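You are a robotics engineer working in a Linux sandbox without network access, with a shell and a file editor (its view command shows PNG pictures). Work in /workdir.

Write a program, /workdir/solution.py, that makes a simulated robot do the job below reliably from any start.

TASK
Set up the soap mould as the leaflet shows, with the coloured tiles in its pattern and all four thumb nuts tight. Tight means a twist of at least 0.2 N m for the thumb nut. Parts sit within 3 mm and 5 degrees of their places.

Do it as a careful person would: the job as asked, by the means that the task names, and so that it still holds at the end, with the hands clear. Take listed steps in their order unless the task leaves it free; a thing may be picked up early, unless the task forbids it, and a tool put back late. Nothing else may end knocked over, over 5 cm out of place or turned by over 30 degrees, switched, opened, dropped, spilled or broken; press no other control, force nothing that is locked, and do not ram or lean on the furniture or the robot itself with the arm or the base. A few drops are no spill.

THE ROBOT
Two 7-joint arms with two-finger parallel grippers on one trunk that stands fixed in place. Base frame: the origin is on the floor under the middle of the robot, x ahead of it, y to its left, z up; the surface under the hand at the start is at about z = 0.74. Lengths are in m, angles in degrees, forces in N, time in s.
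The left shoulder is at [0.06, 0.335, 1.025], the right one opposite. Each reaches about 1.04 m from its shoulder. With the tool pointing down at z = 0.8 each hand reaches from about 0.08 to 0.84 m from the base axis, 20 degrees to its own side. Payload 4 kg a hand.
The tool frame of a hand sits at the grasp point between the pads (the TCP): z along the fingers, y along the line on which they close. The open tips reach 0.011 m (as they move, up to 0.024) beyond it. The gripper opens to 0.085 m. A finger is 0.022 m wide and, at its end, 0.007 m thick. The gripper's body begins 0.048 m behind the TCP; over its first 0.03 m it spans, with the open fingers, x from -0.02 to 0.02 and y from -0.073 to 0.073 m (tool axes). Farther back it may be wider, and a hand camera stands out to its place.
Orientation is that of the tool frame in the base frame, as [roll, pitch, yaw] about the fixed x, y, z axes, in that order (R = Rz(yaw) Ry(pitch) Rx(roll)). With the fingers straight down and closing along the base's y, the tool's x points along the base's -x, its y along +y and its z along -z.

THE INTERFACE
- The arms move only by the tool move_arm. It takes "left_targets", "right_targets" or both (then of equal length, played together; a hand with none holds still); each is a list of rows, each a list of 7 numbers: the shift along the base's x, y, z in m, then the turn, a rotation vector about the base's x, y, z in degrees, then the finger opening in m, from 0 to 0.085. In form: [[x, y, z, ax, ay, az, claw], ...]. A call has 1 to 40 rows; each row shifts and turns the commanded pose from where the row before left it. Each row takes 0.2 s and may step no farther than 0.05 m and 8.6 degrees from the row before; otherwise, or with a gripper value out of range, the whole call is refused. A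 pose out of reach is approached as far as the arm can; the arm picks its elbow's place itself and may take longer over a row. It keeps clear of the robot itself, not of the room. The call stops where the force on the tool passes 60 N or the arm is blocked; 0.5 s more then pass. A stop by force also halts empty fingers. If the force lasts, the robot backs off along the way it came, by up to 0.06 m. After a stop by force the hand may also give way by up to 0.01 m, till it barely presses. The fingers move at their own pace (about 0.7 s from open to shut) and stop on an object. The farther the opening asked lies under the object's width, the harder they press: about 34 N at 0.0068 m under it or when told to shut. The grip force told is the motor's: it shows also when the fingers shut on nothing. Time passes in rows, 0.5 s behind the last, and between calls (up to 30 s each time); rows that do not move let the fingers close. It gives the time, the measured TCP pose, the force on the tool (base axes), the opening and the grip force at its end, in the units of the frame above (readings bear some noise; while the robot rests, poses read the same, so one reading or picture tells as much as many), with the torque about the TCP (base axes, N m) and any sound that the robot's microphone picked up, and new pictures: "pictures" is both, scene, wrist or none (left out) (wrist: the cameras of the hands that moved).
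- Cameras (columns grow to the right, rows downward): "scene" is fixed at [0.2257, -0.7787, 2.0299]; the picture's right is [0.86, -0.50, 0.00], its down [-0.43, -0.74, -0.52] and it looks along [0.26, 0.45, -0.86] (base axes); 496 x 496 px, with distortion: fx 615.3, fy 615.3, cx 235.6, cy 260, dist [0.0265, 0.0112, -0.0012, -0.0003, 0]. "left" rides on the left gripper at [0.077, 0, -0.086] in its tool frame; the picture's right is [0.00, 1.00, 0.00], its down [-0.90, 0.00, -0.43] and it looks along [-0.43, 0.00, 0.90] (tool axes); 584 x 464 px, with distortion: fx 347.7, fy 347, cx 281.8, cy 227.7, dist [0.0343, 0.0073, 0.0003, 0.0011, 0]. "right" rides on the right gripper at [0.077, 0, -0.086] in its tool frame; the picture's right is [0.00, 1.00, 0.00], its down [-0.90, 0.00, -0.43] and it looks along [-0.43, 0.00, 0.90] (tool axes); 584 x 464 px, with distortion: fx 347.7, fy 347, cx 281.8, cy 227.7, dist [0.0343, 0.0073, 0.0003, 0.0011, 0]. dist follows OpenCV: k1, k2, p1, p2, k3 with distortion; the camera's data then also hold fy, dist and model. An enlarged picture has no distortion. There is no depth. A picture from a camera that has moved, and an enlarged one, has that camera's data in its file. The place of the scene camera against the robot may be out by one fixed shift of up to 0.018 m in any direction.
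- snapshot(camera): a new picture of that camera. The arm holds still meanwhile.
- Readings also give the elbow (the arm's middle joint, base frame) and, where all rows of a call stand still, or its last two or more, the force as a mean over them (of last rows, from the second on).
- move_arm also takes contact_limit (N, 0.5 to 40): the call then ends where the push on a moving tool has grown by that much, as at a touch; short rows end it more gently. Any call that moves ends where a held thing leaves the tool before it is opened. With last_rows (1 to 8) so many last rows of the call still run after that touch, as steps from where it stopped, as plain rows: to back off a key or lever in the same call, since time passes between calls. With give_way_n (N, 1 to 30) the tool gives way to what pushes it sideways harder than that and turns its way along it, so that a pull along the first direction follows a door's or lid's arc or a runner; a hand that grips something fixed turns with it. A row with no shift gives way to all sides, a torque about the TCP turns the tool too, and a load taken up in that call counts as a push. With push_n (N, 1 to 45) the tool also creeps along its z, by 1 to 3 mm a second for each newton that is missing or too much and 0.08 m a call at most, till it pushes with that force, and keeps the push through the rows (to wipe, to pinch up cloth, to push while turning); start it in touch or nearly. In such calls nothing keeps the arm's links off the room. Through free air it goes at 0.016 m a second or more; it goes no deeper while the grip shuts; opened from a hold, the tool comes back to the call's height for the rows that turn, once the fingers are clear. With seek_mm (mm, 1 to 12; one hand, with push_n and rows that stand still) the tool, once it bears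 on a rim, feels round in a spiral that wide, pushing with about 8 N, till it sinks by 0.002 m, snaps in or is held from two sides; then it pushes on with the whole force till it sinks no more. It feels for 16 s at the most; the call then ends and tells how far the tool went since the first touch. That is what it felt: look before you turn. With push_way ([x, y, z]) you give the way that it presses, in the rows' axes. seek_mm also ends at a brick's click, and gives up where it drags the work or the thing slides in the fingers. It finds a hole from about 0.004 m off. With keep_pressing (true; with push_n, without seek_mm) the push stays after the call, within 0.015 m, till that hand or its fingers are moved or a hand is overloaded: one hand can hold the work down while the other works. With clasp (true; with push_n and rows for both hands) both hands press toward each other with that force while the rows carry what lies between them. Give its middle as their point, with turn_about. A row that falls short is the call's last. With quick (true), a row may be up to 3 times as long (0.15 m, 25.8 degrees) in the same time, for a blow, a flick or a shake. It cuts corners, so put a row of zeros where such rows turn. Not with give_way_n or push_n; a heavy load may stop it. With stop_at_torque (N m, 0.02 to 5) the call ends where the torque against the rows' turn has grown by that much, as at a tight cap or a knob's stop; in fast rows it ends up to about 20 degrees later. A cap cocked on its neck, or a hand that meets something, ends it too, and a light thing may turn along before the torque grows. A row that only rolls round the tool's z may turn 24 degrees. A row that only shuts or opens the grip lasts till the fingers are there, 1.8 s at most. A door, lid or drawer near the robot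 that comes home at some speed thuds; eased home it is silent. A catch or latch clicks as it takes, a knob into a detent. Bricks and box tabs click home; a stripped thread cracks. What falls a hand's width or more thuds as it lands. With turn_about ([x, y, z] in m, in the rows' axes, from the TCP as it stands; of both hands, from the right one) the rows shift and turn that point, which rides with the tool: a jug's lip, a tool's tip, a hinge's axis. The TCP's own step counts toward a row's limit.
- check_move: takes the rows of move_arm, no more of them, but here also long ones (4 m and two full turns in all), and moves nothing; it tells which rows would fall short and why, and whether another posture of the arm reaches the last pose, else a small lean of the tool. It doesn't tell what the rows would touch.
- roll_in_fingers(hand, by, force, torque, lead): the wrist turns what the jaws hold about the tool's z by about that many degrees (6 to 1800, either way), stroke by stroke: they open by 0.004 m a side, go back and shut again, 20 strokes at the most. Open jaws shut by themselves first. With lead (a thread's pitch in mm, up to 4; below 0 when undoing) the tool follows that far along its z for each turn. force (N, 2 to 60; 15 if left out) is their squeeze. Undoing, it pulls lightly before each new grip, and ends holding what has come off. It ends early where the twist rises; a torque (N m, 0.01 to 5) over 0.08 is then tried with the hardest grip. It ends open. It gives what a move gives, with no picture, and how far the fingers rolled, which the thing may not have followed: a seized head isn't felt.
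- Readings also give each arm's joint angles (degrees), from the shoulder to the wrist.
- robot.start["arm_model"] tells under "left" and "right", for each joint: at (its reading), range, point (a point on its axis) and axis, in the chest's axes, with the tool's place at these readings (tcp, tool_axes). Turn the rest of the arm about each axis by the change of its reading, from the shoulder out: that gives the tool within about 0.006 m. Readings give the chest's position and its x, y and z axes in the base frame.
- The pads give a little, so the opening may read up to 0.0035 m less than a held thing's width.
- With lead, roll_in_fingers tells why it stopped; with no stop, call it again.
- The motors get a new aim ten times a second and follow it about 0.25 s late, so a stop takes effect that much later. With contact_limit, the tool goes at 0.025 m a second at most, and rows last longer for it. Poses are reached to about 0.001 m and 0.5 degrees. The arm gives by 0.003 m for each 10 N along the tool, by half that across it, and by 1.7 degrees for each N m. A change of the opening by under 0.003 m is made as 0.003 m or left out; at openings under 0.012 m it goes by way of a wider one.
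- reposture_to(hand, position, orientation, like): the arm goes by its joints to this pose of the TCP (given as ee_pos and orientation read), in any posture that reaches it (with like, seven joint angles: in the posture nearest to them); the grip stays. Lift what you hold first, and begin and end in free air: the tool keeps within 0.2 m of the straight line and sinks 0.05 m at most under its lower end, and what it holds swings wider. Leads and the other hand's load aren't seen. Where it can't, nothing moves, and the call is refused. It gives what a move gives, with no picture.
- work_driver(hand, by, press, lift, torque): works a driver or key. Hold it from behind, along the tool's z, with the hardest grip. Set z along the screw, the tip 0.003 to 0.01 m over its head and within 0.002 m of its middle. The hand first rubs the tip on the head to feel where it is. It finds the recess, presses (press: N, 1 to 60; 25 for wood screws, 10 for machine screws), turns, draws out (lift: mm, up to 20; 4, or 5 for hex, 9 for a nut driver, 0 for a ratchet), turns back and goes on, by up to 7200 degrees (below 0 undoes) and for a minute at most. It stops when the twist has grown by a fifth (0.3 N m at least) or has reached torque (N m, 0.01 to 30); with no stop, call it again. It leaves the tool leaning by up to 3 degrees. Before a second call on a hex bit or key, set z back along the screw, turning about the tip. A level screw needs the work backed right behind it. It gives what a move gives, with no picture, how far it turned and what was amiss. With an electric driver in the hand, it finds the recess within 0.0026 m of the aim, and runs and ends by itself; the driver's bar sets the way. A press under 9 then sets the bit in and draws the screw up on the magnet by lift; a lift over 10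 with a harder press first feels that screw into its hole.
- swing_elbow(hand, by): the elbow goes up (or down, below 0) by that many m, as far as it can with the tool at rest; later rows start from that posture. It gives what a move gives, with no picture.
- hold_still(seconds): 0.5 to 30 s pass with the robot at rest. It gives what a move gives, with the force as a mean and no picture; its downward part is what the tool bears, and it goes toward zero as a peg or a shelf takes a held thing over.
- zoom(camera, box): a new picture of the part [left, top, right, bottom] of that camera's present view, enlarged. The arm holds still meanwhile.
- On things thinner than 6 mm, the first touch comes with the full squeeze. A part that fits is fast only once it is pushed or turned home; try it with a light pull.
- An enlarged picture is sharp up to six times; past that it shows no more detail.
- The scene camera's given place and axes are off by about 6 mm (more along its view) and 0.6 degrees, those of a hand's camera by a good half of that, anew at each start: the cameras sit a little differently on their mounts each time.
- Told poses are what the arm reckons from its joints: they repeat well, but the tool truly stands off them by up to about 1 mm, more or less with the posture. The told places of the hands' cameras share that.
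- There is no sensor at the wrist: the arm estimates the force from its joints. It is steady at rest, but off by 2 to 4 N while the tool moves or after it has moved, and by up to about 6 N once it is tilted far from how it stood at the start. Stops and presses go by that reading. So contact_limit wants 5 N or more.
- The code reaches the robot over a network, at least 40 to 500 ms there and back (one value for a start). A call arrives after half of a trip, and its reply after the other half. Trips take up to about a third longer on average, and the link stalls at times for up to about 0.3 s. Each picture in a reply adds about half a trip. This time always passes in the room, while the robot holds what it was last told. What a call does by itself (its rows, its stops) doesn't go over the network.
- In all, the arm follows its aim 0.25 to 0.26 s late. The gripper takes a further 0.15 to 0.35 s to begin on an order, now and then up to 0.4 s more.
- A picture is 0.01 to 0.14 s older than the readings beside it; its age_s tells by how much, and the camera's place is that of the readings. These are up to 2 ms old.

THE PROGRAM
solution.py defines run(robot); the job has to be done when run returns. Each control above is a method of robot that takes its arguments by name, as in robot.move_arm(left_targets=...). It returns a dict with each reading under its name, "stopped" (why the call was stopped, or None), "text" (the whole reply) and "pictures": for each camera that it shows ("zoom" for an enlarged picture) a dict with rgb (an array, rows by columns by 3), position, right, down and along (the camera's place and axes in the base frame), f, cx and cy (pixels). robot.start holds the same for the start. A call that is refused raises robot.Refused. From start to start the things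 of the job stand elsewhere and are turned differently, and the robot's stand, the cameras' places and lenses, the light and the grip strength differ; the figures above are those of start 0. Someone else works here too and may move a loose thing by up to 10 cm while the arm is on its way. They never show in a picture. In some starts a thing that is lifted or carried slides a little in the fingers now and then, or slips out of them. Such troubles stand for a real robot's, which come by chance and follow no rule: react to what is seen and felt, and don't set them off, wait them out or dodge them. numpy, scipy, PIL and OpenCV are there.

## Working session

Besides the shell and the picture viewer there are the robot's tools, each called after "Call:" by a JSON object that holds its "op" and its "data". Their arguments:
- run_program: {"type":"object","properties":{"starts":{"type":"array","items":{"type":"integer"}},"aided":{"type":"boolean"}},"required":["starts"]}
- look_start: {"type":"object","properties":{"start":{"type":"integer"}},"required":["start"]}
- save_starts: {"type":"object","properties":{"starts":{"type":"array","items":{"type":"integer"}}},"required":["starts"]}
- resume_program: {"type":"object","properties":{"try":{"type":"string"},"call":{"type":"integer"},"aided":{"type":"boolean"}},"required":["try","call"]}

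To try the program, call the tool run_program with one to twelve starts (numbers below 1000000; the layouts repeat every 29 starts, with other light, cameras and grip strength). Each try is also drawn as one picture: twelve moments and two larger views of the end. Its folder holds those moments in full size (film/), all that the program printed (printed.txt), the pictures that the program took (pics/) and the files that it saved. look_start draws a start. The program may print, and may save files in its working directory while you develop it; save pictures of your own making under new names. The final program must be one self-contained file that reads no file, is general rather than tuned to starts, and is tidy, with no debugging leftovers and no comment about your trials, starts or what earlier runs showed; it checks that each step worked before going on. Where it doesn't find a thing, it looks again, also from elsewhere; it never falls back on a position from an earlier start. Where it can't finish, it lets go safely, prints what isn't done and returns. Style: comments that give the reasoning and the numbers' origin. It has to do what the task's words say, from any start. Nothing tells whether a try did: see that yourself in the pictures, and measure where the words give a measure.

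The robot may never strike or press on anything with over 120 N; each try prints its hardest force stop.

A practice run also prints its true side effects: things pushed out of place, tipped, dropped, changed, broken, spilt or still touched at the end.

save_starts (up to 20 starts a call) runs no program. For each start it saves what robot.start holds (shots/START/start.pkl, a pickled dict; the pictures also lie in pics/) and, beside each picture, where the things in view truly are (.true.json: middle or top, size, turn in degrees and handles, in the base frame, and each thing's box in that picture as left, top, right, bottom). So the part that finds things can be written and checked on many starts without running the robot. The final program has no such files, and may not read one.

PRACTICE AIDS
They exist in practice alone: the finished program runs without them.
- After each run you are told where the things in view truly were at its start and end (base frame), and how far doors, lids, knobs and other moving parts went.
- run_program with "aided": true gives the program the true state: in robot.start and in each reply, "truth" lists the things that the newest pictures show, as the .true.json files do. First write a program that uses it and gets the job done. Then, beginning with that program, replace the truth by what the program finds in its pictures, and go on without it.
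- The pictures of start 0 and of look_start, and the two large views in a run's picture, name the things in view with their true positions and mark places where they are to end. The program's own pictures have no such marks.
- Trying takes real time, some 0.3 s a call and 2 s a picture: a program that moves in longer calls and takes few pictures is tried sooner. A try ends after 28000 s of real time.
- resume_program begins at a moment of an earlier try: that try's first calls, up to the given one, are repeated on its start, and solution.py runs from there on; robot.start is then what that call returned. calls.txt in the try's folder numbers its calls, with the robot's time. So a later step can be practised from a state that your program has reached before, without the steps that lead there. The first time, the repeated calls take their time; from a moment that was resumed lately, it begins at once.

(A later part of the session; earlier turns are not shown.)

```bash
cd /workdir; sed -n 1050,1520p solution.py
```

```text
        self.table = table_tone(views)
        for view in views:
            view.table = self.table
        return True

    def look(self):
        return self.view(self.link.call("snapshot", camera=self.hand)["pictures"][self.hand])

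    def facing(self, point, rot, distance, row=0.0):
        """Tool pose whose camera sees a point from a distance, row degrees below the middle."""
        camera = rot @ LENS[:3, :3]
        ray = camera @ turn("x", -row) @ UP
        return frame(np.asarray(point) - distance * ray - rot @ LENS[:3, 3], rot)


class Link:
    """The robot's calls, with the newest readings kept."""

    def __init__(self, robot):
        self.robot, self.last = robot, dict(robot.start)

    def call(self, name, **arguments):
        try:
            reply = getattr(self.robot, name)(**arguments)
        except self.robot.Refused as refusal:
            raise Trouble(f"{name} was refused: {refusal}") from None
        self.last.update(reply)
        return reply


# ------------------------------------------------------------------- scene

# The part of the table that the arms can work on, in cells of 1 cm.
CELLS = np.stack([*np.meshgrid(np.arange(0.2, 1.0, 0.01), np.arange(-0.8, 0.8, 0.01), indexing="ij"),
                  np.full((80, 160), TABLE)], -1)


def table_tone(views):
    """The table's tone in a camera: the commonest one in the middle of the work area."""
    spots = CELLS[28:64, 20:140].reshape(-1, 3)
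    tones = np.concatenate([sample(v.own_tone, v.pixels(spots[v.sees(spots)])) for v in views])
    tone = np.median(tones, 0)
    for _ in range(3):
        apart = np.abs(tones - tone)[:, :2].max(1)
        tone = np.median(tones[apart <= max(0.05, apart.min())], 0)
    return tone


def sliding(T, mm, degrees):
    """The doubt of a pose that may have slid and turned on the table."""
    upright = np.arange(3) == np.abs(T[2, :3]).argmax()
    return spread(mm * ~upright, degrees * upright)


def levelled(kind, T):
    """A pose set level on the table or the rack if it nearly lies so, and whether it does not."""
    k = np.abs(T[2, :3]).argmax()
    spin = np.cross(T[:3, k] * np.sign(T[2, k]), UP)
    centre, half = kind.hull
    middle = (T @ centre)[:3, 3]
    for floor in (TABLE, TABLE + RACK.size[2]):
        if norm(spin) < np.radians(2.5) and abs(middle[2] - half[k] - floor) < 3 * MM:
            rot = Rotation.from_rotvec(spin).as_matrix() @ T[:3, :3]
            return frame((*middle[:2], floor + half[k]), rot) @ inv(centre), False
    return T, True


class Scene:
    """What is known of the things on the table, and how they are found in views."""

    def __init__(self):
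        self.parts, self.slots, self.base, self.rack, self.card = [], [], None, None, []
        self.ground = np.zeros(CELLS.shape[:2])       # distance to the table's rim or a strange thing

    def things(self, *but):
        """All that lies in a known place."""
        parts = [p for p in self.parts if p.state in ("seen", "known")]
        return [p for p in (self.base, self.rack, *parts) if p is not None and p not in but]

    def loose(self, *but):
        return [p for p in self.things(self.base, self.rack, *but) if p.seat is None]

    def vacant(self, kind):
        return [slot for slot in self.slots if slot.kind is kind and slot.part is None]

    def screens(self, *but):
        """The boxes that may hide an edge."""
        return [b for p in self.things(*but) for b in grown(p.solids, -0.15 * MM)]

    def mould(self):
        return BASE.shape.joined([(p.kind.shape, p.seat) for p in self.parts if p.seat is not None])

    def set_base(self, T):
        self.base.pose = T
        for p in self.parts:
            if p.seat is not None:
                p.pose = T @ p.seat

    def map_ground(self, views):
        spots = CELLS.reshape(-1, 3)
        known = np.zeros(len(spots), bool)
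        for p in self.things():
            known |= (np.abs(put(inv(p.pose @ p.kind.hull[0]), spots)) < p.kind.hull[1] + 0.025).all(1)
        bare = np.zeros(len(spots), bool)
        for view in views:
            bare |= view.sees(spots) & (sample(tinted(view.tone, None), view.pixels(spots)) < 0)
        bare, known = bare.reshape(CELLS.shape[:2]), known.reshape(CELLS.shape[:2])
        # The table's front rim runs across the robot: its rows are the ones that are mostly bare.
        table = ndimage.binary_closing(bare | known, iterations=2)
        table[:np.argmax((bare | known)[:, 30:130].mean(1) > 0.7)] = False
        labels, _ = ndimage.label(table)
        table = ndimage.binary_fill_holes(labels == np.bincount(labels[table]).argmax())
        self.ground = ndimage.distance_transform_edt(table) * 0.01

    def inland(self, points):
        """How far points lie inside the free part of the table."""
        at = (np.asarray(points)[..., :2] - CELLS[0, 0, :2]) / 0.01
        return ndimage.map_coordinates(self.ground, np.moveaxis(at, -1, 0), order=1)

    def masks(self, kind, views, *but):
        """Each view with where it shows the kind's colour; 0 where a known thing is in the way."""
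        known = self.things(*but)
        alike = {"brass": ("brass", "yellow", "wood")}.get(kind.tint, (kind.tint,))
        tiles = [p for p in known if p.kind.tile and p.seat is not None]
        tall = [b for p in known if p.kind not in (BASE, RACK) and p not in tiles for b in p.bulk]
        same = [b for p in known if p.kind.tint in alike and p.kind is not BASE for b in p.bulk]
        masks = []
        for view in views:
            mask = tinted(view.tone, kind.tint)
            if kind.tint in ("wood", "brass") and self.rack is not None:
                # The rack's hue lies close to that of shaded wood, which then counts for less.
                mask[view.covered(self.rack.solids) & (view.tone[..., 2] < -0.2) & (mask > 0)] *= 0.3
            blind = view.covered(tall) & (mask < 0) | view.covered(grown(same, 2 * MM) + grown(self.card, 6 * MM))
            if self.base in known and BASE.tint in alike:
                on_it = [b for p in self.parts if p.seat is not None for b in grown(p.bulk, -1.5 * MM)]
                blind |= view.covered(grown(self.base.bulk, 2 * MM)) & ~view.covered(on_it)
            if self.ground.any():
                # The floor beside the table is as pale as a divider.
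                pixels = np.stack(np.meshgrid(*(np.arange(0, n, 4) for n in view.size)), -1)
                off = np.uint8(self.inland(view.on_level(pixels, TABLE)) < 0.012)
                blind |= cv2.resize(off, view.size, interpolation=cv2.INTER_NEAREST).astype(bool) & (mask > 0)
            mask[blind] = 0
            masks.append((view, mask))
        return masks

    def sharpen(self, kind, views, T, *but, doubt=(4, 4), count=2):
        """Fit a thing, each way round, to the edges in the views nearest to it; returns pose and share.

        What lies level on the table or the rack is held so; all else is free to tilt.
        doubt: in mm and degrees."""
        middle = put(T, kind.hull[0][:3, 3])
        views = sorted((v for v in views if v.sees(middle[None], margin=5)[0]),
                       key=lambda v: norm(v.eye - middle))[:count] or views
        fits = []
        # No board comes to stand on its head.
        for flip in [kind.flips[0], *(flip for flip in kind.flips[1:] if (T @ flip)[2, 2] > -0.8)]:
            start, free = levelled(kind, T @ flip)
            for play in (doubt, (3, 3))[:1 + free]:
                doubts = spread(*play) if free else sliding(start, *play)
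                pose, share, edges = fit(views, kind.shape, start, doubts, self.screens(*but))
                start, free = levelled(kind, pose)
            # A way round that shows few edges must not win just because these few all match.
            fits.append((edges * (share - 0.5), start, share))
        return max(fits, key=lambda f: f[0])[1:]

    def crowding(self, kind, T, *but):
        """How deep a thing at T would cut into the others; no two take up the same room."""
        return -clearance(moved(T, kind.shape.boxes), [b for p in self.things(self.rack, *but) for b in p.solids])

    def find(self, kind, views):
        """The pose of a thing of a kind that lies as it was laid out and is not known yet, or None."""
        def allowed(points):
            return ((points > CELLS[0, 0]) & (points < CELLS[-1, -1]))[:, :2].all(1)

        # The ways to lie (roll, lift, tilt): boards may rest on the rack or on its rim.
        rests = {END: [(0, 0.008, 7), (90, 0.018, 12)], SHORT: [(0, 0.008, 0)], LONG: [(0, 0.008, 0)]}
        masks = self.masks(kind, views)
        found = [(good - lift, T) for roll, lift, tilt in rests.get(kind, [(0, 0, 0)])
                 for T, good in propose(masks, kind.outline, turn("x", roll), allowed, lift, tilt)]
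        found = sorted((f for f in found if self.crowding(kind, f[1]) < 5 * MM), key=lambda f: -f[0])
        fits = [(good, *self.sharpen(kind, views, T)) for good, T in found[:3] if good > max(0.4, found[0][0] - 0.12)]
        good, T, share = max(fits, key=lambda f: f[0] + f[2], default=(0, None, 0))
        return T if good + share > 1.3 else None

    def locate(self, part, views, within):
        """The pose of a part that may lie anyhow, within some distance of where it was; or None."""
        def allowed(points):
            return (self.inland(points) > 0) & (np.hypot(*(points - part.middle)[:, :2].T) < within)

        def rated(T):
            T, share = self.sharpen(kind, views, T, part, doubt=(6, 10), count=4)
            total, most = kind.outline.match(masks, T[None, :3, :3], T[None, :3, 3], 2 * MM)
            match = total[0] / max(most[0] + 6, 28) + share + snugness(views, kind.shape, T, self.screens(part))
            sunk = max(self.crowding(kind, T, part), TABLE - put(T, kind.shape.points)[:, 2].min())
            # A fit that is free to tilt always matches a little better than a level one.
            return match - 0.1 * levelled(kind, T)[1] - np.clip(sunk / MM / 10 - 0.2, 0, 0.4), T

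        if not views:
            return None
        kind, masks = part.kind, self.masks(part.kind, views, part)
        # It rests on the table, or tilted on something that is as high as the studs at most.
        rests = [(turn("y", 90), 0, 0), *((turn("x", roll), 0, 0) for roll in kind.rolls),
                 *((turn("x", roll), STUD_TOP * MM, 45) for roll in kind.rolls if roll % 90 == 0)]
        found = [f for rest, lift, tilt in rests for f in sorted(
            propose(masks, kind.outline, rest, allowed, lift, tilt), key=lambda f: -f[1])[:2]]
        least = max([0.35, *(good - 0.25 for _, good in found)])
        starts = [part.pose, *(T for T, good in found if good > least)]
        starts += [T for slot in self.vacant(kind) if allowed((T := self.base.pose @ slot.seats[0])[None, :3, 3])[0]]
        fits = sorted(map(rated, starts), key=lambda f: -f[0])
        score, T = max([fits[0], *(rated(T) for _, T in fits[:2])], key=lambda f: f[0])
        if kind is NUT:
            # It has no heading of its own: its x axis is set level and, if it lies flat, along the base.
            x, y, _ = (np.cross(UP, T[:3, 2]) if abs(T[2, 2]) < 0.95 else self.base.pose[:3, 0]) @ T[:3, :3]
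            T = T @ kind.spun("z", np.degrees(np.arctan2(y, x)))
        elif kind in (SIDE, END) and abs(T[2, 2]) < 0.5 and T[:3, 0] @ part.pose[:3, 0] < 0:
            # Its top and its foot look alike; the ends are named as before, so that the top stays the top.
            T = T @ kind.spun("y", 180)
        # Each of the three measures gives 0.7 to 1 for the part itself.
        return T if score > 1.9 else None

    def review(self, views):
        """Check what some views show of the things that a falling part may have pushed."""
        for part in (self.base, self.rack, *self.loose()):
            shape = self.mould() if part is self.base else part.kind.shape
            others = self.screens(part, *(p for p in self.parts if part is self.base and p.seat is not None))
            seen = [v for v in views if v.sees(part.middle[None], margin=20)[0]]
            T, share, count = fit(seen, shape, part.pose, sliding(part.pose, 2, 1), others, wide=False)
            if count < 40 or share > 0.8:
                continue
            for play in ((20, 8), (4, 2)):
                T, better, _ = fit(seen, shape, T, sliding(T, *play), others)
            if better > max(0.75, share + 0.1):
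                self.set_base(T) if part is self.base else setattr(part, "pose", T)
            elif share < 0.6 and part in self.parts:
                part.state = "moved"

    def take_stock(self, views):
        """Look for all that is still missing in the views; returns the kinds that are left."""
        if self.base is None:
            T = self.find(BASE, views)
            self.base = None if T is None else Part(BASE, T)
        if self.rack is None and (T := self.find(RACK, views)) is not None:
            # The rack's plate looks the same both ways round; the dividers in its slots do not.
            ways = [[(kind, *self.sharpen(kind, views, R @ slot, doubt=(3, 4))) for kind, slot in SLOTS]
                    for R in (T, T @ RACK.spun("z", 180))]
            k = np.argmax([sum(share for *_, share in way) for way in ways])
            self.rack = Part(RACK, T @ RACK.spun("z", 180 * k))
            self.parts += [Part(kind, pose) for kind, pose, share in ways[k] if share > 0.65]
        for kind in self.missing():
            if kind in self.missing() and (T := self.find(kind, views)) is not None:
                self.parts.append(Part(kind, T))
        return self.missing() + [BASE] * (self.base is None) + [RACK] * (self.rack is None)

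    def missing(self):
        left = list(KIT)
        for part in self.parts:
            if part.kind in left:
                left.remove(part.kind)
        return left


# ---------------------------------------------------------------- planning

HEADROOM = 0.03             # of hand and load over the highest thing on the table: a load may sag
PLAY = 7 * MM               # between each open finger and the part that it goes for
TIGHT = 3.5 * MM            # the same where parts stand close together
LEANS = (0, 12, -12, 24, -24, 36, -36, 48, -48, 60, -60)    # a leaning tool reaches farther
MEETING = np.array([0.46, 0.0, 0.98])       # free air in front of the robot, where the hands meet


class Grip:
    """A way to hold a part. up (to the hand) and across (the closing line) are in its frame.

    lean: about the closing line; roll: about the part's length, so that the pads tip
    the part as they close. tool is the hand's pose once they have, take the one before.
    shallow: with the very tips, which is good for clearing a part away only."""

    def __init__(self, kind, up, across, offset, lean, roll=0, play=PLAY, shallow=False):
        self.height = height = np.abs(up) @ kind.size
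        depth = min(22 * MM, max(height - 2.5 * MM, 0.8 * height))
        round_ = kind is NUT and abs(across[2]) < 0.5
        self.width = kind.width if round_ else np.abs(across) @ kind.size
        # From the top, across the thickness or the boss: the hold in which a part is fitted.
        self.proper = up[2] > 0.5 and (round_ or abs(across[1]) > 0.5)
        if self.proper:
            self.width, depth = kind.width, kind.depth
        if shallow:
            self.proper, depth = False, min(8 * MM, depth / 2)
        rot = turn(across, lean) @ np.c_[np.cross(up, across), across, -up]
        tips = kind.hull[0][:3, 3] + (offset, 0, 0) + up * (height / 2 - depth)
        pivot = frame(tips + up * depth / 2)
        # A leaning pad reaches down with a corner, so its middle stays higher and goes on farther.
        slant = np.radians(lean)
        tips += (up * 10 * abs(np.sin(slant)) + np.cross(up, across) * 8 * np.sin(2 * slant)) * MM
        self.tool = frame(tips - rot[:, 2] * tip_depth(self.width), rot)
        self.take = pivot @ frame(rot=turn("x", roll)) @ inv(pivot) @ self.tool
        self.opening = self.width + 2 * play + depth * abs(np.sin(np.radians(roll)))
        self.load = moved(inv(self.tool), [kind.hull])
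        self.up, self.offset, self.lean, self.roll = up, abs(offset), abs(lean), abs(roll)
        self.slack = 2 * MM         # by which the opening may differ from the width
        self.cost = (self.lean + 400 * self.offset + 4 * self.roll + 20 * (play < PLAY) + 30 * shallow
                     + 30 * (up[2] > 0.5 and not self.proper))

    def askew(self, rot):
        """The same hold on a nut that is turned by rot; it swivels somehow as the pads close."""
        grip = copy.copy(self)
        grip.tool = grip.take = NUT.hull[0] @ frame(rot=rot.T) @ inv(NUT.hull[0]) @ self.tool
        grip.up, grip.proper, grip.slack, grip.cost = rot[2] * (0, 1, 1), False, 17 * MM, self.cost + 60
        return grip


def grips(kind, up=UP):
    """All ways to take a part of which the side nearest to up (own frame) lies on top."""
    k = np.abs(up).argmax()
    return grips_from(kind, k, np.sign(up[k]))


@functools.lru_cache(None)
def grips_from(kind, k, sign):
    up = np.eye(3)[k] * sign
    lines = [s * e for e in np.eye(3) for s in (1, -1) if e @ up == 0 and e @ kind.size < 0.06]
    if kind is NUT and k == 2:
        lines = [turn("z", angle)[0] for angle in range(0, 360, 30)]
    offsets = [0] if k == 0 else [*kind.offsets]
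    ways = list(itertools.product(lines, offsets, LEANS))
    if kind.size[0] > 0.1 and k:
        if k == 2:
            ways += itertools.product(lines, offsets, (0, 24, -24), (15, -15, 30, -30))
        # A board that stands or lies close along something else may still be free toward an end.
        outer = np.linspace(0.046, kind.size[0] / 2 - 0.012, 1 + int(kind.size[0] / 0.1))
        ways += itertools.product(lines, [*outer, *-outer], LEANS)
        offsets += [*outer, *-outer]
    # The very tips would only catch the collar of a nut that lies on its head.
    shallow = (False,) if kind is NUT and up[2] < 0 else (False, True)
    ways += itertools.product(lines, offsets, LEANS[:5], [0], [TIGHT], shallow)
    return sorted((Grip(kind, up, *way) for way in ways), key=lambda grip: grip.cost)


class Planner(Scene):
    """Chooses arms, grips and places; it moves nothing."""

    def __init__(self, arms):
        super().__init__()
        self.arms = arms
        self.misses = []        # tool poses at which a grip came to nothing

    @property
    def cruise(self):
        tops = [p.middle[2] + np.abs(p.pose[2, :3]) @ p.kind.hull[1] for p in self.loose()]
        return max([TABLE + STUD_TOP * MM, *tops]) + HEADROOM

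    def raised(self, tool, load=()):
        """A tool pose lifted as far as it takes to clear all parts."""
        return shifted(tool, UP * max(0.0, self.cruise - lowest(moved(tool, [*hand_boxes(0.03), *load]))))

    def other(self, arm):
        return self.arms[arm is self.arms[0]]

    def room(self, tool, opening, *but):
        """Clearance of a hand from the table and from all things but the named ones.

        The leaflet's place is known less well: only the finger tips may come close to it."""
        hand = moved(tool, hand_boxes(opening))
        near = [b for p in self.things(*but) if norm(p.middle - tool[:3, 3]) < 0.36 for b in p.bulk]
        return min(clearance(hand, near + self.card), clearance(hand[4:], self.card) - 8 * MM,
                   lowest(hand) - TABLE + 3 * MM)

    def effort(self, arm, tool, opening, load, *but):
        """How awkward a pose is for a hand that comes to it from above; infinite if it cannot."""
        over = self.raised(tool, load)
        if not (arm.reaches(tool) and arm.reaches(over)):
            return np.inf
        room = self.room(tool, opening, *but)
        if room < 1.5 * MM or clearance(moved(over, hand_boxes(opening)), self.card) < 10 * MM:
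            return np.inf
        return abs(arm.wound(tool)) / 30 - min(room, 8 * MM) / MM + 10 * arm.stretch(tool)

    def failures(self, tool):
        """How often a hand has come to nothing at this very pose."""
        return sum(norm((T - tool)[:3, 3]) < 0.01 and (np.abs(T[:3, :3].T @ tool[:3, :3]).diagonal() > 0.985).all()
                   for T in self.misses)

    def taking(self, arm, part, grip, pose=None, *but):
        """The effort to take a part; a grip that has failed there comes last."""
        tool = (part.pose if pose is None else pose) @ grip.take
        effort = self.effort(arm, tool, grip.opening, grip.load, part, *but)
        # The fingers must not close on a neighbour as well.
        if effort == np.inf or self.room(tool, grip.width, part, *but) < -2 * MM:
            return np.inf
        return effort + 60 * self.failures(tool)

    def fitting(self, arm, part, grip, slot):
        """The effort to fit a part with a grip, and the seat for it."""
        # A nut is turned in the hold in which it is set on, so the tool has to stand upright.
        if not grip.proper or grip.roll or grip.offset > 0.03 or grip.lean > (0 if slot.kind is NUT else 36):
            return np.inf, None
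        return min(((self.effort(arm, self.base.pose @ seat @ grip.tool, grip.width + 10 * MM, grip.load, part), seat)
                    for seat in slot.seats), key=lambda way: way[0])

    def fitting_grips(self, part, slot):
        """The ways (cost, arm, grip) in which a part can be set into a slot."""
        ways = [(grip.cost + self.fitting(arm, part, grip, slot)[0], arm, grip)
                for grip in grips(part.kind) for arm in self.arms]
        return sorted((way for way in ways if way[0] < np.inf), key=lambda way: way[0])

    def snag(self, part):
        """Where along its length a stud sticks deepest in a part that is not in its seat, or None."""
        tips = put(inv(part.pose) @ self.base.pose, np.array([(x, y, STUD_TOP) for x, y in STUDS]) * MM)
        inside = [(z, x) for x, y, z in tips if part.kind is SIDE and z > 0 and np.hypot(abs(x) - 0.11, y) < 0.01]
        return max(inside)[1] if inside else None

    def any_grips(self, part):
        """The ways (cost, arm, grip) to take a part just for moving it; it is drawn off a stud from close by."""
        snag, ways = self.snag(part), grips(part.kind, part.pose[2, :3])
        if part.kind is NUT:
            # Against the mould or the leaflet, the fingers have to close along the wall.
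            ways = ways + [grip.askew(turn("z", -heading(wall)) @ part.pose[:3, :3])
                           for wall in (self.base.pose, self.card[0][0]) for grip in grips(NUT)]
        return [(grip.cost + (0 if snag is None else 1500 * abs(grip.tool[0, 3] - 0.7 * snag)), arm, grip)
                for grip in ways for arm in self.arms]

    def best_pick(self, part, ways, pose=None, *but):
        """The best of some ways (cost, arm, grip) once the taking is counted in, or None."""
        best = (np.inf,)
        for cost, arm, grip in ways:
            # No taking has an effort below -8.
            if cost - 8 < best[0]:
                best = min(best, (cost + self.taking(arm, part, grip, pose, *but), arm, grip), key=lambda way: way[0])
        return best if best[0] < np.inf else None

    def wall_at(self, around):
        """The slot of the board that has to come out next to make room in some boxes, or None."""
        # The head of a nut reaches over the corner of an end board, and locks it.
        nuts = [b for slot in self.slots if slot.kind is NUT and slot.part for b in slot.part.bulk]
        walls = [slot for slot in self.slots
                 if slot.kind in (END, SHORT, LONG) and slot.done and clearance(slot.part.bulk, nuts) > 5 * MM]
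        gaps = [clearance(slot.part.bulk, around) for slot in walls]
        if min(gaps, default=0) > -0.005:
            return None
        # The long divider locks the others.
        return walls[-1] if walls[-1].kind is LONG else walls[np.argmin(gaps)]

    def best_shove(self, part):
        """How to push a part to where the fingers have room for it: (arm, tool, shift) or None."""
        hull, ways = moved(part.pose, [part.kind.hull]), self.any_grips(part)
        T, half = hull[0]
        others = [*self.card, *(b for p in self.things(part) for b in p.solids)]
        for length, k, sign in itertools.product((0.025, 0.05, 0.1), np.flatnonzero(np.abs(T[2, :3]) < 0.5), (1, -1)):
            way = sign * unit(T[:3, k] * (1, 1, 0))
            # What the part lies against or on will guide it.
            swept = [(shifted(T, way * d), half) for d in np.linspace(0, length, 6)]
            if (clearance(swept, others) < -3 * MM or self.inland(put(swept[-1][0], CORNERS * half)).min() < 0.03
                    or not self.best_pick(part, ways, shifted(part.pose, way * length))):
                continue
            behind = frame(T[:3, 3] - way * (half[k] + 0.016), np.c_[way, np.cross(UP, way), UP])
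            leans = [(0, 0), *(turn("z", a)[:2, :2] @ way[:2] * lean
                               for lean in (10, 20, 40) for a in range(0, 360, 45))]
            for lean, arm, twist in itertools.product(leans, self.arms, (90, -90, 0, 180)):
                rot = leaning(heading(behind) + twist, lean)
                tool = frame(behind[:3, 3] - rot[:, 2] * tip_depth(0), rot)
                tool = shifted(tool, UP * (lowest(hull) + MM - lowest(moved(tool, hand_boxes(0)))))
                if (not self.failures(tool) and clearance(moved(tool, hand_boxes(0)), hull) > 2 * MM
                        and all(self.effort(arm, shifted(tool, way * d), 0, (), part) < np.inf
                                for d in (0, length / 2, length))):
                    return arm, tool, way * (length + 0.008)
        return None

    def meeting(self, kind, giver, grip):
        """Where a part that is held the wrong way up passes to the other hand: (pose, grip) or None."""
        taker = self.other(giver)
        hold = moved(grip.tool, hand_boxes(grip.width + 8 * MM))
```

```bash
cd /workdir; sed -n 1520,1980p solution.py
```

```text
        hold = moved(grip.tool, hand_boxes(grip.width + 8 * MM))
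        for second in grips(kind):
            if not second.proper or second.lean or second.roll or clearance(
                    hold, moved(second.tool, hand_boxes(second.opening))) < 1.5 * MM:
                continue
            # The hands come from their own sides, both leaning alike.
            a, b = grip.tool[:3, 2], second.tool[:3, 2]
            sideways = unit(b - a) * giver.side
            for down in [unit(a + b)] if a @ b > -0.9 else [turn(a, k) @ grip.tool[:3, 0] for k in range(0, 360, 45)]:
                pose = frame(MEETING, np.array([np.cross(down, sideways), sideways, -down])) @ inv(kind.hull[0])
                if all(arm.reaches(pose @ g.tool) and abs(arm.wound(pose @ g.tool)) < 110
                       for arm, g in ((giver, grip), (taker, second))):
                    return pose, second
        return None

    def passing_grips(self, part, slot):
        """The ways (cost, arm, grip) to take a part that is not upright and hand it over.

        It is best if the other hand can fit it straight away."""
        ways = []
        for grip, arm in itertools.product(grips(part.kind, part.pose[2, :3]), self.arms):
            if grip.lean <= 24 and not grip.roll and (meeting := self.meeting(part.kind, arm, grip)):
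                fits = self.fitting(self.other(arm), part, meeting[1], slot)[0] < np.inf
                ways.append((grip.cost + 40 * (not fits), arm, grip))
        return sorted(ways, key=lambda way: way[0])

    def spot(self, arm, part, grip, ways, keep_free=()):
        """A free place where a hand can set a part down, so that one of the ways takes it again.

        With no ways, or none that works, any free place is given. The part keeps its top side."""
        level = turn("x", np.degrees(np.arctan2(*grip.up[1:]))) if grip.up[0] == 0 else turn("y", -90 * grip.up[0])
        centre, half = part.kind.hull
        taken = [*keep_free, *(b for p in self.things(part) for b in moved(p.pose, [p.kind.hull]))]
        spots = CELLS[::2, ::2].reshape(-1, 3)
        free = np.min([self.inland(spots), *(np.hypot(*np.maximum(np.abs(put(inv(T), spots)) - size, 0)[:, :2].T)
                                             for T, size in taken)], 0)
        spots = spots[free > 0.04]
        # Best are places in front of the robot, near the hand's own side, with room round them.
        spots = spots[np.argsort(np.hypot(*(spots[:, :2] - (0.48, 0.12 * arm.side)).T)
                                 - 2 * np.minimum(free[free > 0.04], 0.07))]
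        fallback = None
        for point, yaw in itertools.product(spots[:300], range(0, 360, 30)):
            pose = frame(point + UP * (np.abs(grip.up) @ half), turn("z", yaw) @ level) @ inv(centre)
            hull = moved(pose, [part.kind.hull])
            if (arm.stretch(pose @ grip.tool) < REACH
                    and self.inland(put(hull[0][0], CORNERS * half)).min() > 0.03
                    and clearance(hull, taken) > 0.015
                    and self.effort(arm, pose @ grip.tool, grip.opening, grip.load, part) < np.inf):
                if not ways or self.best_pick(part, ways, pose):
                    return pose, True
                fallback = pose if fallback is None else fallback
        return fallback, False

    def shortfall(self, base):
        """By how much an upright hand that turns a nut lacks reach or room, at the worst stud."""
        lacks = []
        for x, y in STUDS:
            tools = [frame(put(base, np.array([x, y, 105]) * MM), leaning(twist)) for twist in range(0, 360, 45)]
            lacks.append(min(arm.stretch(tools[0]) for arm in self.arms) - (REACH - 0.012))
            if max(lacks) < 0:
                low = [b for tool in tools for b in moved(shifted(tool, -0.02 * UP), hand_boxes(0.04)[-1:])]
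                lacks.append(0.02 - clearance(low, self.card))
        return max(lacks)

    def stud_holds(self, shift):
        """A stud and a tool pose for each hand, by which they can slide the base together; or None."""
        holds = [[], []]
        for k, slot, twist in itertools.product((0, 1), self.vacant(NUT), range(0, 360, 45)):
            # The studs stand 10 mm proud of the sides, on which the nuts have their seats.
            tool = frame((self.base.pose @ slot.seats[0])[:3, 3] + UP * (1.8 * MM + tip_depth(STUD)), leaning(twist))
            cost = sum(self.effort(self.arms[k], shifted(tool, d), STUD + 2 * PLAY, (), *self.things())
                       for d in (0, shift))
            if cost < np.inf:
                holds[k].append((cost, tool))
        for (_, left), (_, right) in sorted(itertools.product(*holds), key=lambda pair: pair[0][0] + pair[1][0]):
            if (left[1, 3] > right[1, 3] + 0.06
                    and clearance(*(moved(T, hand_boxes(0.03)) for T in (left, right))) > 0.025):
                return left, right
        return None

    def best_slide(self, beside=None):
        """How to slide the base within reach and away from a part beside it, or None.

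        Returns the shift, the tool poses, the swept boxes and the parts in the way."""
        base, best = self.base.pose, (np.inf, None)
        fixed = [self.card, self.rack.solids[:1], beside.bulk if beside else []]
        least = [min(5 * MM, clearance(moved(base, [BASE.hull]), boxes) - MM) for boxes in fixed]
        shifts = [np.array([x, y, 0]) / 100 for x in range(-22, 3, 2) for y in range(-20, 21, 2)]
        for shift in sorted(shifts, key=norm):
            if norm(shift) > best[0]:
                break
            if self.shortfall(shifted(base, shift)) > 0:
                continue
            swept = [b for k in np.linspace(0.1, 1, 10) for b in moved(shifted(base, k * shift), [BASE.hull])]
            if (any(clearance(swept, boxes) < room for boxes, room in zip(fixed, least))
                    or clearance(swept[-1:], fixed[2]) < 0.03
                    or self.inland(put(swept[-1][0], CORNERS * BASE.hull[1])).min() < 0.015):
                continue
            in_way = [p for p in self.loose(beside) if clearance(swept, moved(p.pose, [p.kind.hull])) < 5 * MM]
            # Clearing a part away is as much bother as 0.1 m more of sliding.
            cost = norm(shift) + 0.1 * len(in_way)
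            if cost < best[0] and (tools := self.stud_holds(shift)):
                best = cost, (shift, tools, swept, in_way)
        return best[1]

    def lookouts(self, arm, point, distance):
        """Poses from which an arm's camera sees a point from a distance."""
        outward = unit((point - arm.shoulder)[:2])
        poses = [self.raised(arm.facing(point, leaning(twist, outward * lean), distance, -5))
                 for lean in (0, -15, 15, -30, 30, 45) for twist in range(0, 360, 30)]
        return [T for T in poses if arm.reaches(T) and self.room(T, WIDE_OPEN) > 0.015]

    def viewpoints(self, point, distance, count):
        """An arm, and poses from which its camera sees a point from well apart."""
        arm = self.arms[int(point[1] < 0)]
        poses = self.lookouts(arm, point, distance)
        chosen = sorted(poses, key=lambda T: norm((T @ LENS)[:2, 3] - point[:2]))[:1]
        while 0 < len(chosen) < count:
            # Apart counts up to 0.6 of the distance: beyond that a steeper view is better.
            chosen.append(max(poses, key=lambda T: 0.2 * (T @ LENS)[2, 3] + min(
                0.6 * distance, *(norm((T @ LENS - C @ LENS)[:3, 3]) for C in chosen))))
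        return arm, sorted(chosen, key=lambda T: abs(arm.wound(T) - np.copysign(180, arm.wound_now)))


# ---------------------------------------------------------------- handling

SWEEPS = ((0.6, 0.42), (0.5, 0.33), (0.66, 0.36))     # how far ahead the cameras aim, and from how far
SKIM = 0.016        # of a carried nut over all things: it may slide down by 12 mm and still be held
# Points round the base (mm, its frame), 48 mm from its edges: there a low hand passes the mould.
DETOUR = [(125, 140), (180, 85), (180, -85), (125, -140), (-125, -140), (-180, -85), (-180, 85), (-125, 140)]


class Hands(Planner):
    """Looking, taking and setting down."""

    def __init__(self, robot):
        link = Link(robot)
        super().__init__([Arm(link, hand) for hand in HANDS])

    def route(self, arm, goal):
        """Poses that lead up, over all parts, round the leaflet and down to a goal."""
        start, end = self.raised(arm.aim, arm.load), self.raised(goal, arm.load)
        routes, rise = [], len(arm.swept([start]))
        # Where the direct way is no good, the arm draws in or goes higher before it swings.
        for extra, radius in itertools.product((0, 0.12), (REACH, 0.62, 0.54, 0.46)):
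            inner = [arm.with_wrist(np.minimum(arm.wrist(T), (radius, np.inf, np.inf)), T[:3, :3])
                     for T in (start, end)]
            # A hand that swings from one lean to another may dip on the way.
            dip = max(0.0, self.cruise - 0.012 - lowest(arm.swept([start, *inner, end])[rise:]))
            poses = [start, *(shifted(T, UP * (dip + extra)) for T in inner), end]
            poses = [T for T, before in zip([*poses, goal], [arm.aim, *poses]) if not np.allclose(T, before)]
            faults = (sum(not arm.reaches(T, 0.3) for T in arm.path(poses))
                      + 100 * (clearance(arm.swept(poses), self.card) < 6 * MM))
            routes.append((faults, poses))
            if not faults:
                break
        return min(routes, key=lambda route: route[0])[1]

    def low_route(self, arm, goal):
        """Poses that keep a nut close over the table and take it round the mould, or None.

        From full height, a nut that slips may roll off the table or fall between the dividers."""
        def risk(tour):
            corners = np.array([arm.aim[:3, 3], *tour, goal[:3, 3]])
            points = np.linspace(corners[:-1], corners[1:], 20)
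            over_base = (np.abs(put(inv(self.base.pose), points)) < BASE.hull[1])[..., :2].all(-1)
            return np.hypot(*np.diff(corners[:, :2].T)) @ (1 + 8 * (over_base | (self.inland(points) < 0.03)).mean(0))

        def least_height(T):
            T = shifted(T, UP * (TABLE + SKIM - lowest(moved(T, hand))))
            while clearance(moved(T, hand), things) < SKIM:
                T = shifted(T, UP * 0.008)
            return T[2, 3]

        if arm.part is None or arm.part.kind is not NUT or max(arm.aim[2, 2], goal[2, 2]) > -np.cos(np.radians(40)):
            return None
        hand, things = [*hand_boxes(NUT.width), *arm.load], [b for p in self.things() for b in p.bulk]
        ring = put(self.base.pose, np.c_[np.multiply(DETOUR, MM), np.full(8, goal[2, 3] - TABLE)])
        tours = [ring[(first + way * np.arange(n)) % 8] for first in range(8) for way in (1, -1) for n in range(1, 6)]
        for tour in sorted([[], *tours], key=risk)[:24]:
            poses = arm.path([self.raised(arm.aim, arm.load), *(frame(p, goal[:3, :3]) for p in tour), goal], 0.025)
            if all(arm.stretch(shifted(T, -0.07 * UP)) < REACH for T in poses):
                heights = ndimage.maximum_filter1d([*map(least_height, poses)], 3)
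                poses = [frame((*T[:2, 3], z), T[:3, :3]) for T, z in zip(poses, heights)] + [goal]
                if all(arm.reaches(T, 0.3) for T in poses) and clearance(arm.swept(poses), self.card) > 10 * MM:
                    return poses
        return None

    def travel(self, arm, goal, claw=None, alone=True):
        """Take a hand to a pose in free air; alone: the other arm makes way first."""
        if alone:
            self.park(self.other(arm))
        # In free air the measured pose is the true commanded one; the reckoned one drifts.
        arm.aim = arm.pose
        if claw is not None and self.raised(arm.aim)[2, 3] > arm.aim[2, 3] + 0.01:
            arm.move(self.raised(arm.aim))       # the fingers must not spread among the parts
        arm.move(*(self.low_route(arm, goal) or self.route(arm, goal)), claw=claw, rest=2)
        miss = gap(goal, arm.pose)
        if norm(miss[:3]) > 0.01 or norm(miss[3:]) > np.radians(5):
            raise Trouble(f"the {arm.hand} arm did not get to its goal")
        arm.lift_elbow()

    def park(self, arm):
        if norm(arm.pose[:3, 3] - arm.home[:3, 3]) > 0.015:
            self.travel(arm, arm.home, alone=False)

    def look_from(self, arm, pose):
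        self.travel(arm, pose, WIDE_OPEN)
        return arm.look()

    def sweep(self, arm, x, distance):
        """Views of an arm's half of the table; the picture's long side lies along x."""
        rot = leaning(90 * arm.side, (0, -12 * arm.side))
        return [self.look_from(arm, arm.facing((x, y * arm.side, TABLE), rot, distance, -13.5))
                for y in (0.46, 0.23, 0.0)]

    def circle(self, point, distance, count=3):
        """Views of a point from several sides."""
        arm, poses = self.viewpoints(point, distance, count)
        return [self.look_from(arm, T) for T in poses]

    def inspect(self, part):
        """Measure how a part lies from close by; returns the views."""
        views = self.circle(part.middle, 0.26)
        T = self.locate(part, views, 0.03 + part.kind.size[0] / 2)
        part.pose, part.state = (part.pose, "moved") if T is None else (T, "known")
        return views

    def find_again(self, part):
        """Look for a part round where it was, all over the table and in the mould; returns close views of it."""
        spot = np.r_[part.middle[:2], TABLE]
        looks = [lambda: self.circle(spot, 0.38),
                 lambda: [view for arm in self.arms for view in self.sweep(arm, *SWEEPS[0])],
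                 lambda: self.circle(self.base.middle, 0.3, 4),
                 lambda: [view for arm in self.arms for view in self.sweep(arm, *SWEEPS[1])]]
        for look in looks:
            views = look()
            if part.state == "fallen":
                self.review(views)
            if (T := self.locate(part, views, np.inf)) is not None:
                part.pose, part.state = T, "seen"
                views = self.inspect(part)
                if part.state == "known":
                    return views
        self.parts.remove(part)
        raise Trouble(f"the {part} is nowhere to be seen")

    def sight_base(self, views, hidden=()):
        """Measure the base anew in some views; the parts on it count as well.

        A camera misjudges distance by up to 3 mm. The base is kept on the table, and the
        pose that is returned, with that error, serves for judging the same views."""
        loose = [b for p in self.loose() for b in p.solids]
        T, share, _ = fit(views, self.mould(), self.base.pose, spread((3, 3, 2), (0, 0, 1)), [*hidden, *loose])
        if share < 0.6:
            self.base.state = "moved"
            raise Trouble("the base is no longer where it was")
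        self.set_base(flat(*T[:2, 3], TABLE, heading(T)))
        return T

    def find_base(self):
        """Look for the base round where it was: by its colour, then by its edges alone."""
        views, old, mould = self.circle(self.base.middle, 0.4), self.base.pose, self.mould()
        masks = self.masks(BASE, views, self.base, *(p for p in self.parts if p.seat is not None))
        found = propose(masks, BASE.outline, np.eye(3), lambda points: self.inland(points) > 0)
        # The base looks the same both ways round, and it cannot have turned that far.
        starts = [T @ flat(0, 0, 0, 180 * round(heading(inv(T) @ old) / 180)) for T, _ in found[:3]]
        starts += [old @ flat(x, y, 0, yaw) for x, y, yaw in itertools.product(*[(0, -0.06, 0.06)] * 2, (0, -16, 16))]
        for T in starts:
            for mm, degrees in ((35, 9), (6, 2)):
                T, share, _ = fit(views, mould, T, spread((mm, mm, 0), (0, 0, degrees)))
            if share > 0.7:
                self.set_base(T)
                self.base.state = "known"
                return
        raise Trouble("the base is nowhere to be seen")

    def pick(self, arm, part, grip):
        self.travel(arm, self.raised(part.pose @ grip.take), grip.opening)
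        view, doubt = arm.look(), sliding(part.pose, 7, 3 * (part.kind is not NUT))
        # From afar it is easy to mistake which face of a side has the grooves.
        starts = [part.pose @ flip for flip in part.kind.flips if flip[2, 2] > 0 and (part.upright or flip[0, 0] > 0)]
        fits = [fit([view], part.kind.shape, T, doubt, self.screens(part)) for T in starts]
        best = np.argmax([share for _, share, _ in fits])
        T, share, _ = fits[best]
        if share < 0.7:
            part.state = "moved"
            raise Trouble(f"the {part} is no longer where it was")
        part.pose = T
        if best:
            raise Trouble(f"the {part} stands the other way round")
        self.close_on(arm, part, grip, UP)
        if self.snag(part) is not None:
            # Askew on a stud, a side jams like a drawer. It is set upright, then level about its higher end.
            end = frame((np.copysign(STUDS[0][0] * MM, part.pose[2, 0]), 0, 0))
            pivot = flat(*(part.pose @ end)[:3, 3], heading(part.pose))
            for slope in (np.degrees(np.arcsin(part.pose[2, 0])), 0):
                arm.move(pivot @ frame(rot=turn("y", -slope)) @ inv(arm.held @ end), step=0.003)
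        self.lift(arm)

    def lift(self, arm):
        """Raise the held part clear of what it lay on; if the base comes up with it, put it back."""
        start, part = arm.aim, arm.part
        for _ in range(4):
            free = clearance(moved(arm.pose, arm.load), self.base.bulk) > MM
            arm.move(shifted(arm.aim, UP * 0.02), step=0.01)
            if free:
                return
            # No part weighs 1.5 N, the base with its tiles weighs 10, and the reading is off by up to 6.
            if arm.reading("contact_force")[2] < -8:
                arm.go(start, step=0.005, contact_limit=20)
                self.misses.append(start)
                self.let_go(arm, arm.way.opening)
                part.state, self.base.state = "fallen", "moved"
                raise Trouble(f"the {part} is stuck in the mould")

    def close_on(self, arm, part, grip, back):
        """Go in on a part, against the direction back, and grip it."""
        def give_up(why):
            arm.aim = arm.pose
            arm.grip(grip.opening)
            arm.move(shifted(arm.aim, back * 0.06))
            self.misses.append(tool)
            part.fumbles += 1
            part.state = part.state if part.state == "held" else "moved"
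            raise Trouble(f"the {part} could not be gripped: {why}")

        tool = part.pose @ grip.take
        arm.aim = arm.pose
        arm.move(shifted(tool, back * 0.035), rest=2)
        arm.go(shifted(tool, arm.aim[:3, 3] - arm.pose[:3, 3]), contact_limit=10)
        if norm(arm.pose[:3, 3] - tool[:3, 3]) > 5 * MM:
            give_up("the fingers met something")
        if grip.height < 6 * MM:
            # So little stands proud that the tips must scrape what it lies on; they swing down as they close.
            # Beside a part that rests on others, they must not get deep enough to catch those.
            others = [b for p in self.things(part) for b in p.solids] if levelled(part.kind, part.pose)[1] else []
            deeper = next((d for d in (0.006, 0.004) if clearance(
                moved(shifted(tool, -UP * d), hand_boxes(grip.width)[:2]), others) > 0), 0.002)
            arm.go(shifted(arm.aim, -UP * deeper), step=0.0015, contact_limit=7)
            arm.aim = arm.pose
            arm.move(shifted(arm.aim, UP * (tip_depth(grip.width) - tip_depth(grip.opening))), rest=1)
        arm.grip(0.0)
        miss = gap(tool, arm.pose)
        if abs(arm.opening - grip.width) > grip.slack:
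            give_up("it is not between the fingers")
        part.state, part.fumbles = "held", 0
        # The pads centre and square the part; only a miss along their faces remains.
        arm.part, arm.way, arm.held = part, grip, inv(grip.tool @ frame(miss[:3] * (1, 0, 1)))

    def let_go(self, arm, opening, back=UP):
        part, arm.part = arm.part, None
        part.pose = arm.pose @ arm.held
        arm.grip(opening)
        arm.aim = arm.pose
        arm.move(self.raised(shifted(arm.aim, back * 0.06)), rest=1)

    def set_down(self, arm, pose):
        """Stand the held part at a free spot. It is let go only when the table bears it."""
        part, tool = arm.part, pose @ inv(arm.held)
        self.travel(arm, self.raised(tool, arm.load))
        arm.move(shifted(tool, UP * 0.025))
        arm.go(shifted(tool, -UP * 0.006), step=0.003, contact_limit=8)
        self.let_go(arm, arm.way.opening)
        T, share, _ = fit([arm.look()], part.kind.shape, pose, sliding(pose, 6, 4), self.screens(part))
        # From above, a nut looks much the same whichever way up it has come to lie.
        part.pose, part.state = T, "known" if share > 0.7 and part.kind is not NUT else "fallen"

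    def set_aside(self, arm, ways=()):
        self.lift(arm)
        pose, _ = self.spot(arm, arm.part, arm.way, ways)
        if pose is None:
            raise Trouble(f"there is no free spot for the {arm.part}")
        self.set_down(arm, pose)

    def relay(self, part, ways, keep_free=()):
        """Move a part to a spot from which one of the ways (cost, arm, grip) can take it."""
        options = self.any_grips(part)
        for _ in range(6):
            best = self.best_pick(part, options)
            if best is None:
                break
            _, arm, grip = best
            pose, serves = self.spot(arm, part, grip, ways, keep_free)
            if serves:
                self.pick(arm, part, grip)
                return self.set_down(arm, pose)
            options = [way for way in options if way[2] is not grip or way[1] is not arm]
        if not self.make_room(part, options, bool(keep_free)):
            part.state = "moved"        # perhaps it does not lie as was thought
            raise Trouble(f"no hand can bring the {part} to where it is needed")

    def make_room(self, part, ways, alone=False):
        """Make room for the fingers at a part; returns whether there was anything to try.

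        alone: nothing but the part itself may be moved."""
        around = moved(part.pose, [part.kind.hull], 0.03)
        costs = {p: (self.best_pick(part, ways, None, p) or (np.inf,))[0] for p in self.loose(part)
                 if not alone and clearance(p.bulk, around) < 0 and self.best_pick(p, self.any_grips(p))}
        if min(costs.values(), default=np.inf) == np.inf and (shove := self.best_shove(part)):
            self.shove(part, *shove)
        elif costs:
            self.relay(min(costs, key=costs.get), (), around)
        elif not alone and (wall := self.wall_at(around)):
            self.relay(wall.vacate(), (), around)
        elif not alone and -3 * MM < clearance(part.solids, self.base.bulk) < 0.02 and self.best_slide(part):
            self.slide_base(part)
        else:
            return False
        return True

    def shove(self, part, arm, tool, shift):
        """Push a part along with the shut fingers."""
        self.travel(arm, self.raised(tool), 0.0)
        arm.move(shifted(tool, UP * 0.035), rest=1)
        # The tips feel for the ground, so as to pass 1 mm over it and not over the part.
        arm.go(shifted(tool, -UP * 0.004), step=0.003, contact_limit=7)
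        arm.move(shifted(arm.aim, UP * 0.003))
        arm.go(shifted(arm.aim, shift), step=0.005, contact_limit=10)
        arm.move(shifted(arm.aim, -unit(shift) * 0.005), self.raised(shifted(arm.aim, -unit(shift) * 0.005)))
        self.misses.append(tool)
        part.pose, part.state = shifted(part.pose, shift), "fallen"

    def slide_base(self, beside=None):
        """Slide the base by two of its studs until the hands can work all over it, and at a part beside it."""
        slide = self.best_slide(beside)
        if slide is None:
            raise Trouble("there is no room to slide the base nearer")
        shift, tools, swept, in_way = slide
        if in_way:
            return self.relay(in_way[0], (), swept)
        holds, hands = [inv(self.base.pose) @ tool for tool in tools], []
        try:
            for arm, hold in zip(self.arms, holds):
                self.travel(arm, self.raised(self.base.pose @ hold), STUD + 2 * PLAY, alone=not hands)
                self.sight_base([arm.look()], hands)
                arm.aim = arm.pose
                arm.go(self.base.pose @ hold, contact_limit=10)
                arm.grip(0.0)
                if abs(arm.opening - STUD) > 2 * MM:
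                    raise Trouble("the stud is not between the fingers")
                hands += moved(arm.pose, hand_boxes(STUD))
            # The base slides at about 8 N; much more means that it has met something.
            start, n = arm.pose, int(np.ceil(norm(shift) / 0.004))
            for count in np.diff([*range(0, n, 40), n]):
                rows = [[*map(float, shift / n), 0, 0, 0, 0.0]] * count
                if arm.link.call("move_arm", left_targets=rows, right_targets=rows, contact_limit=25)["stopped"]:
                    break
            self.set_base(shifted(self.base.pose, (arm.pose - start)[:3, 3] * (1, 1, 0)))
        finally:
            for arm in self.arms:
                arm.aim = arm.pose
                arm.grip(STUD + 2 * PLAY)
            for arm in self.arms:
                arm.move(self.raised(shifted(arm.pose, UP * 0.06)))
        self.park(self.arms[0])
        self.sight_base([arm.look()])

    def hand_over(self, giver):
        """Pass a part that is held the wrong way up to the other hand, which takes it by its top."""
        part, taker = giver.part, self.other(giver)
```

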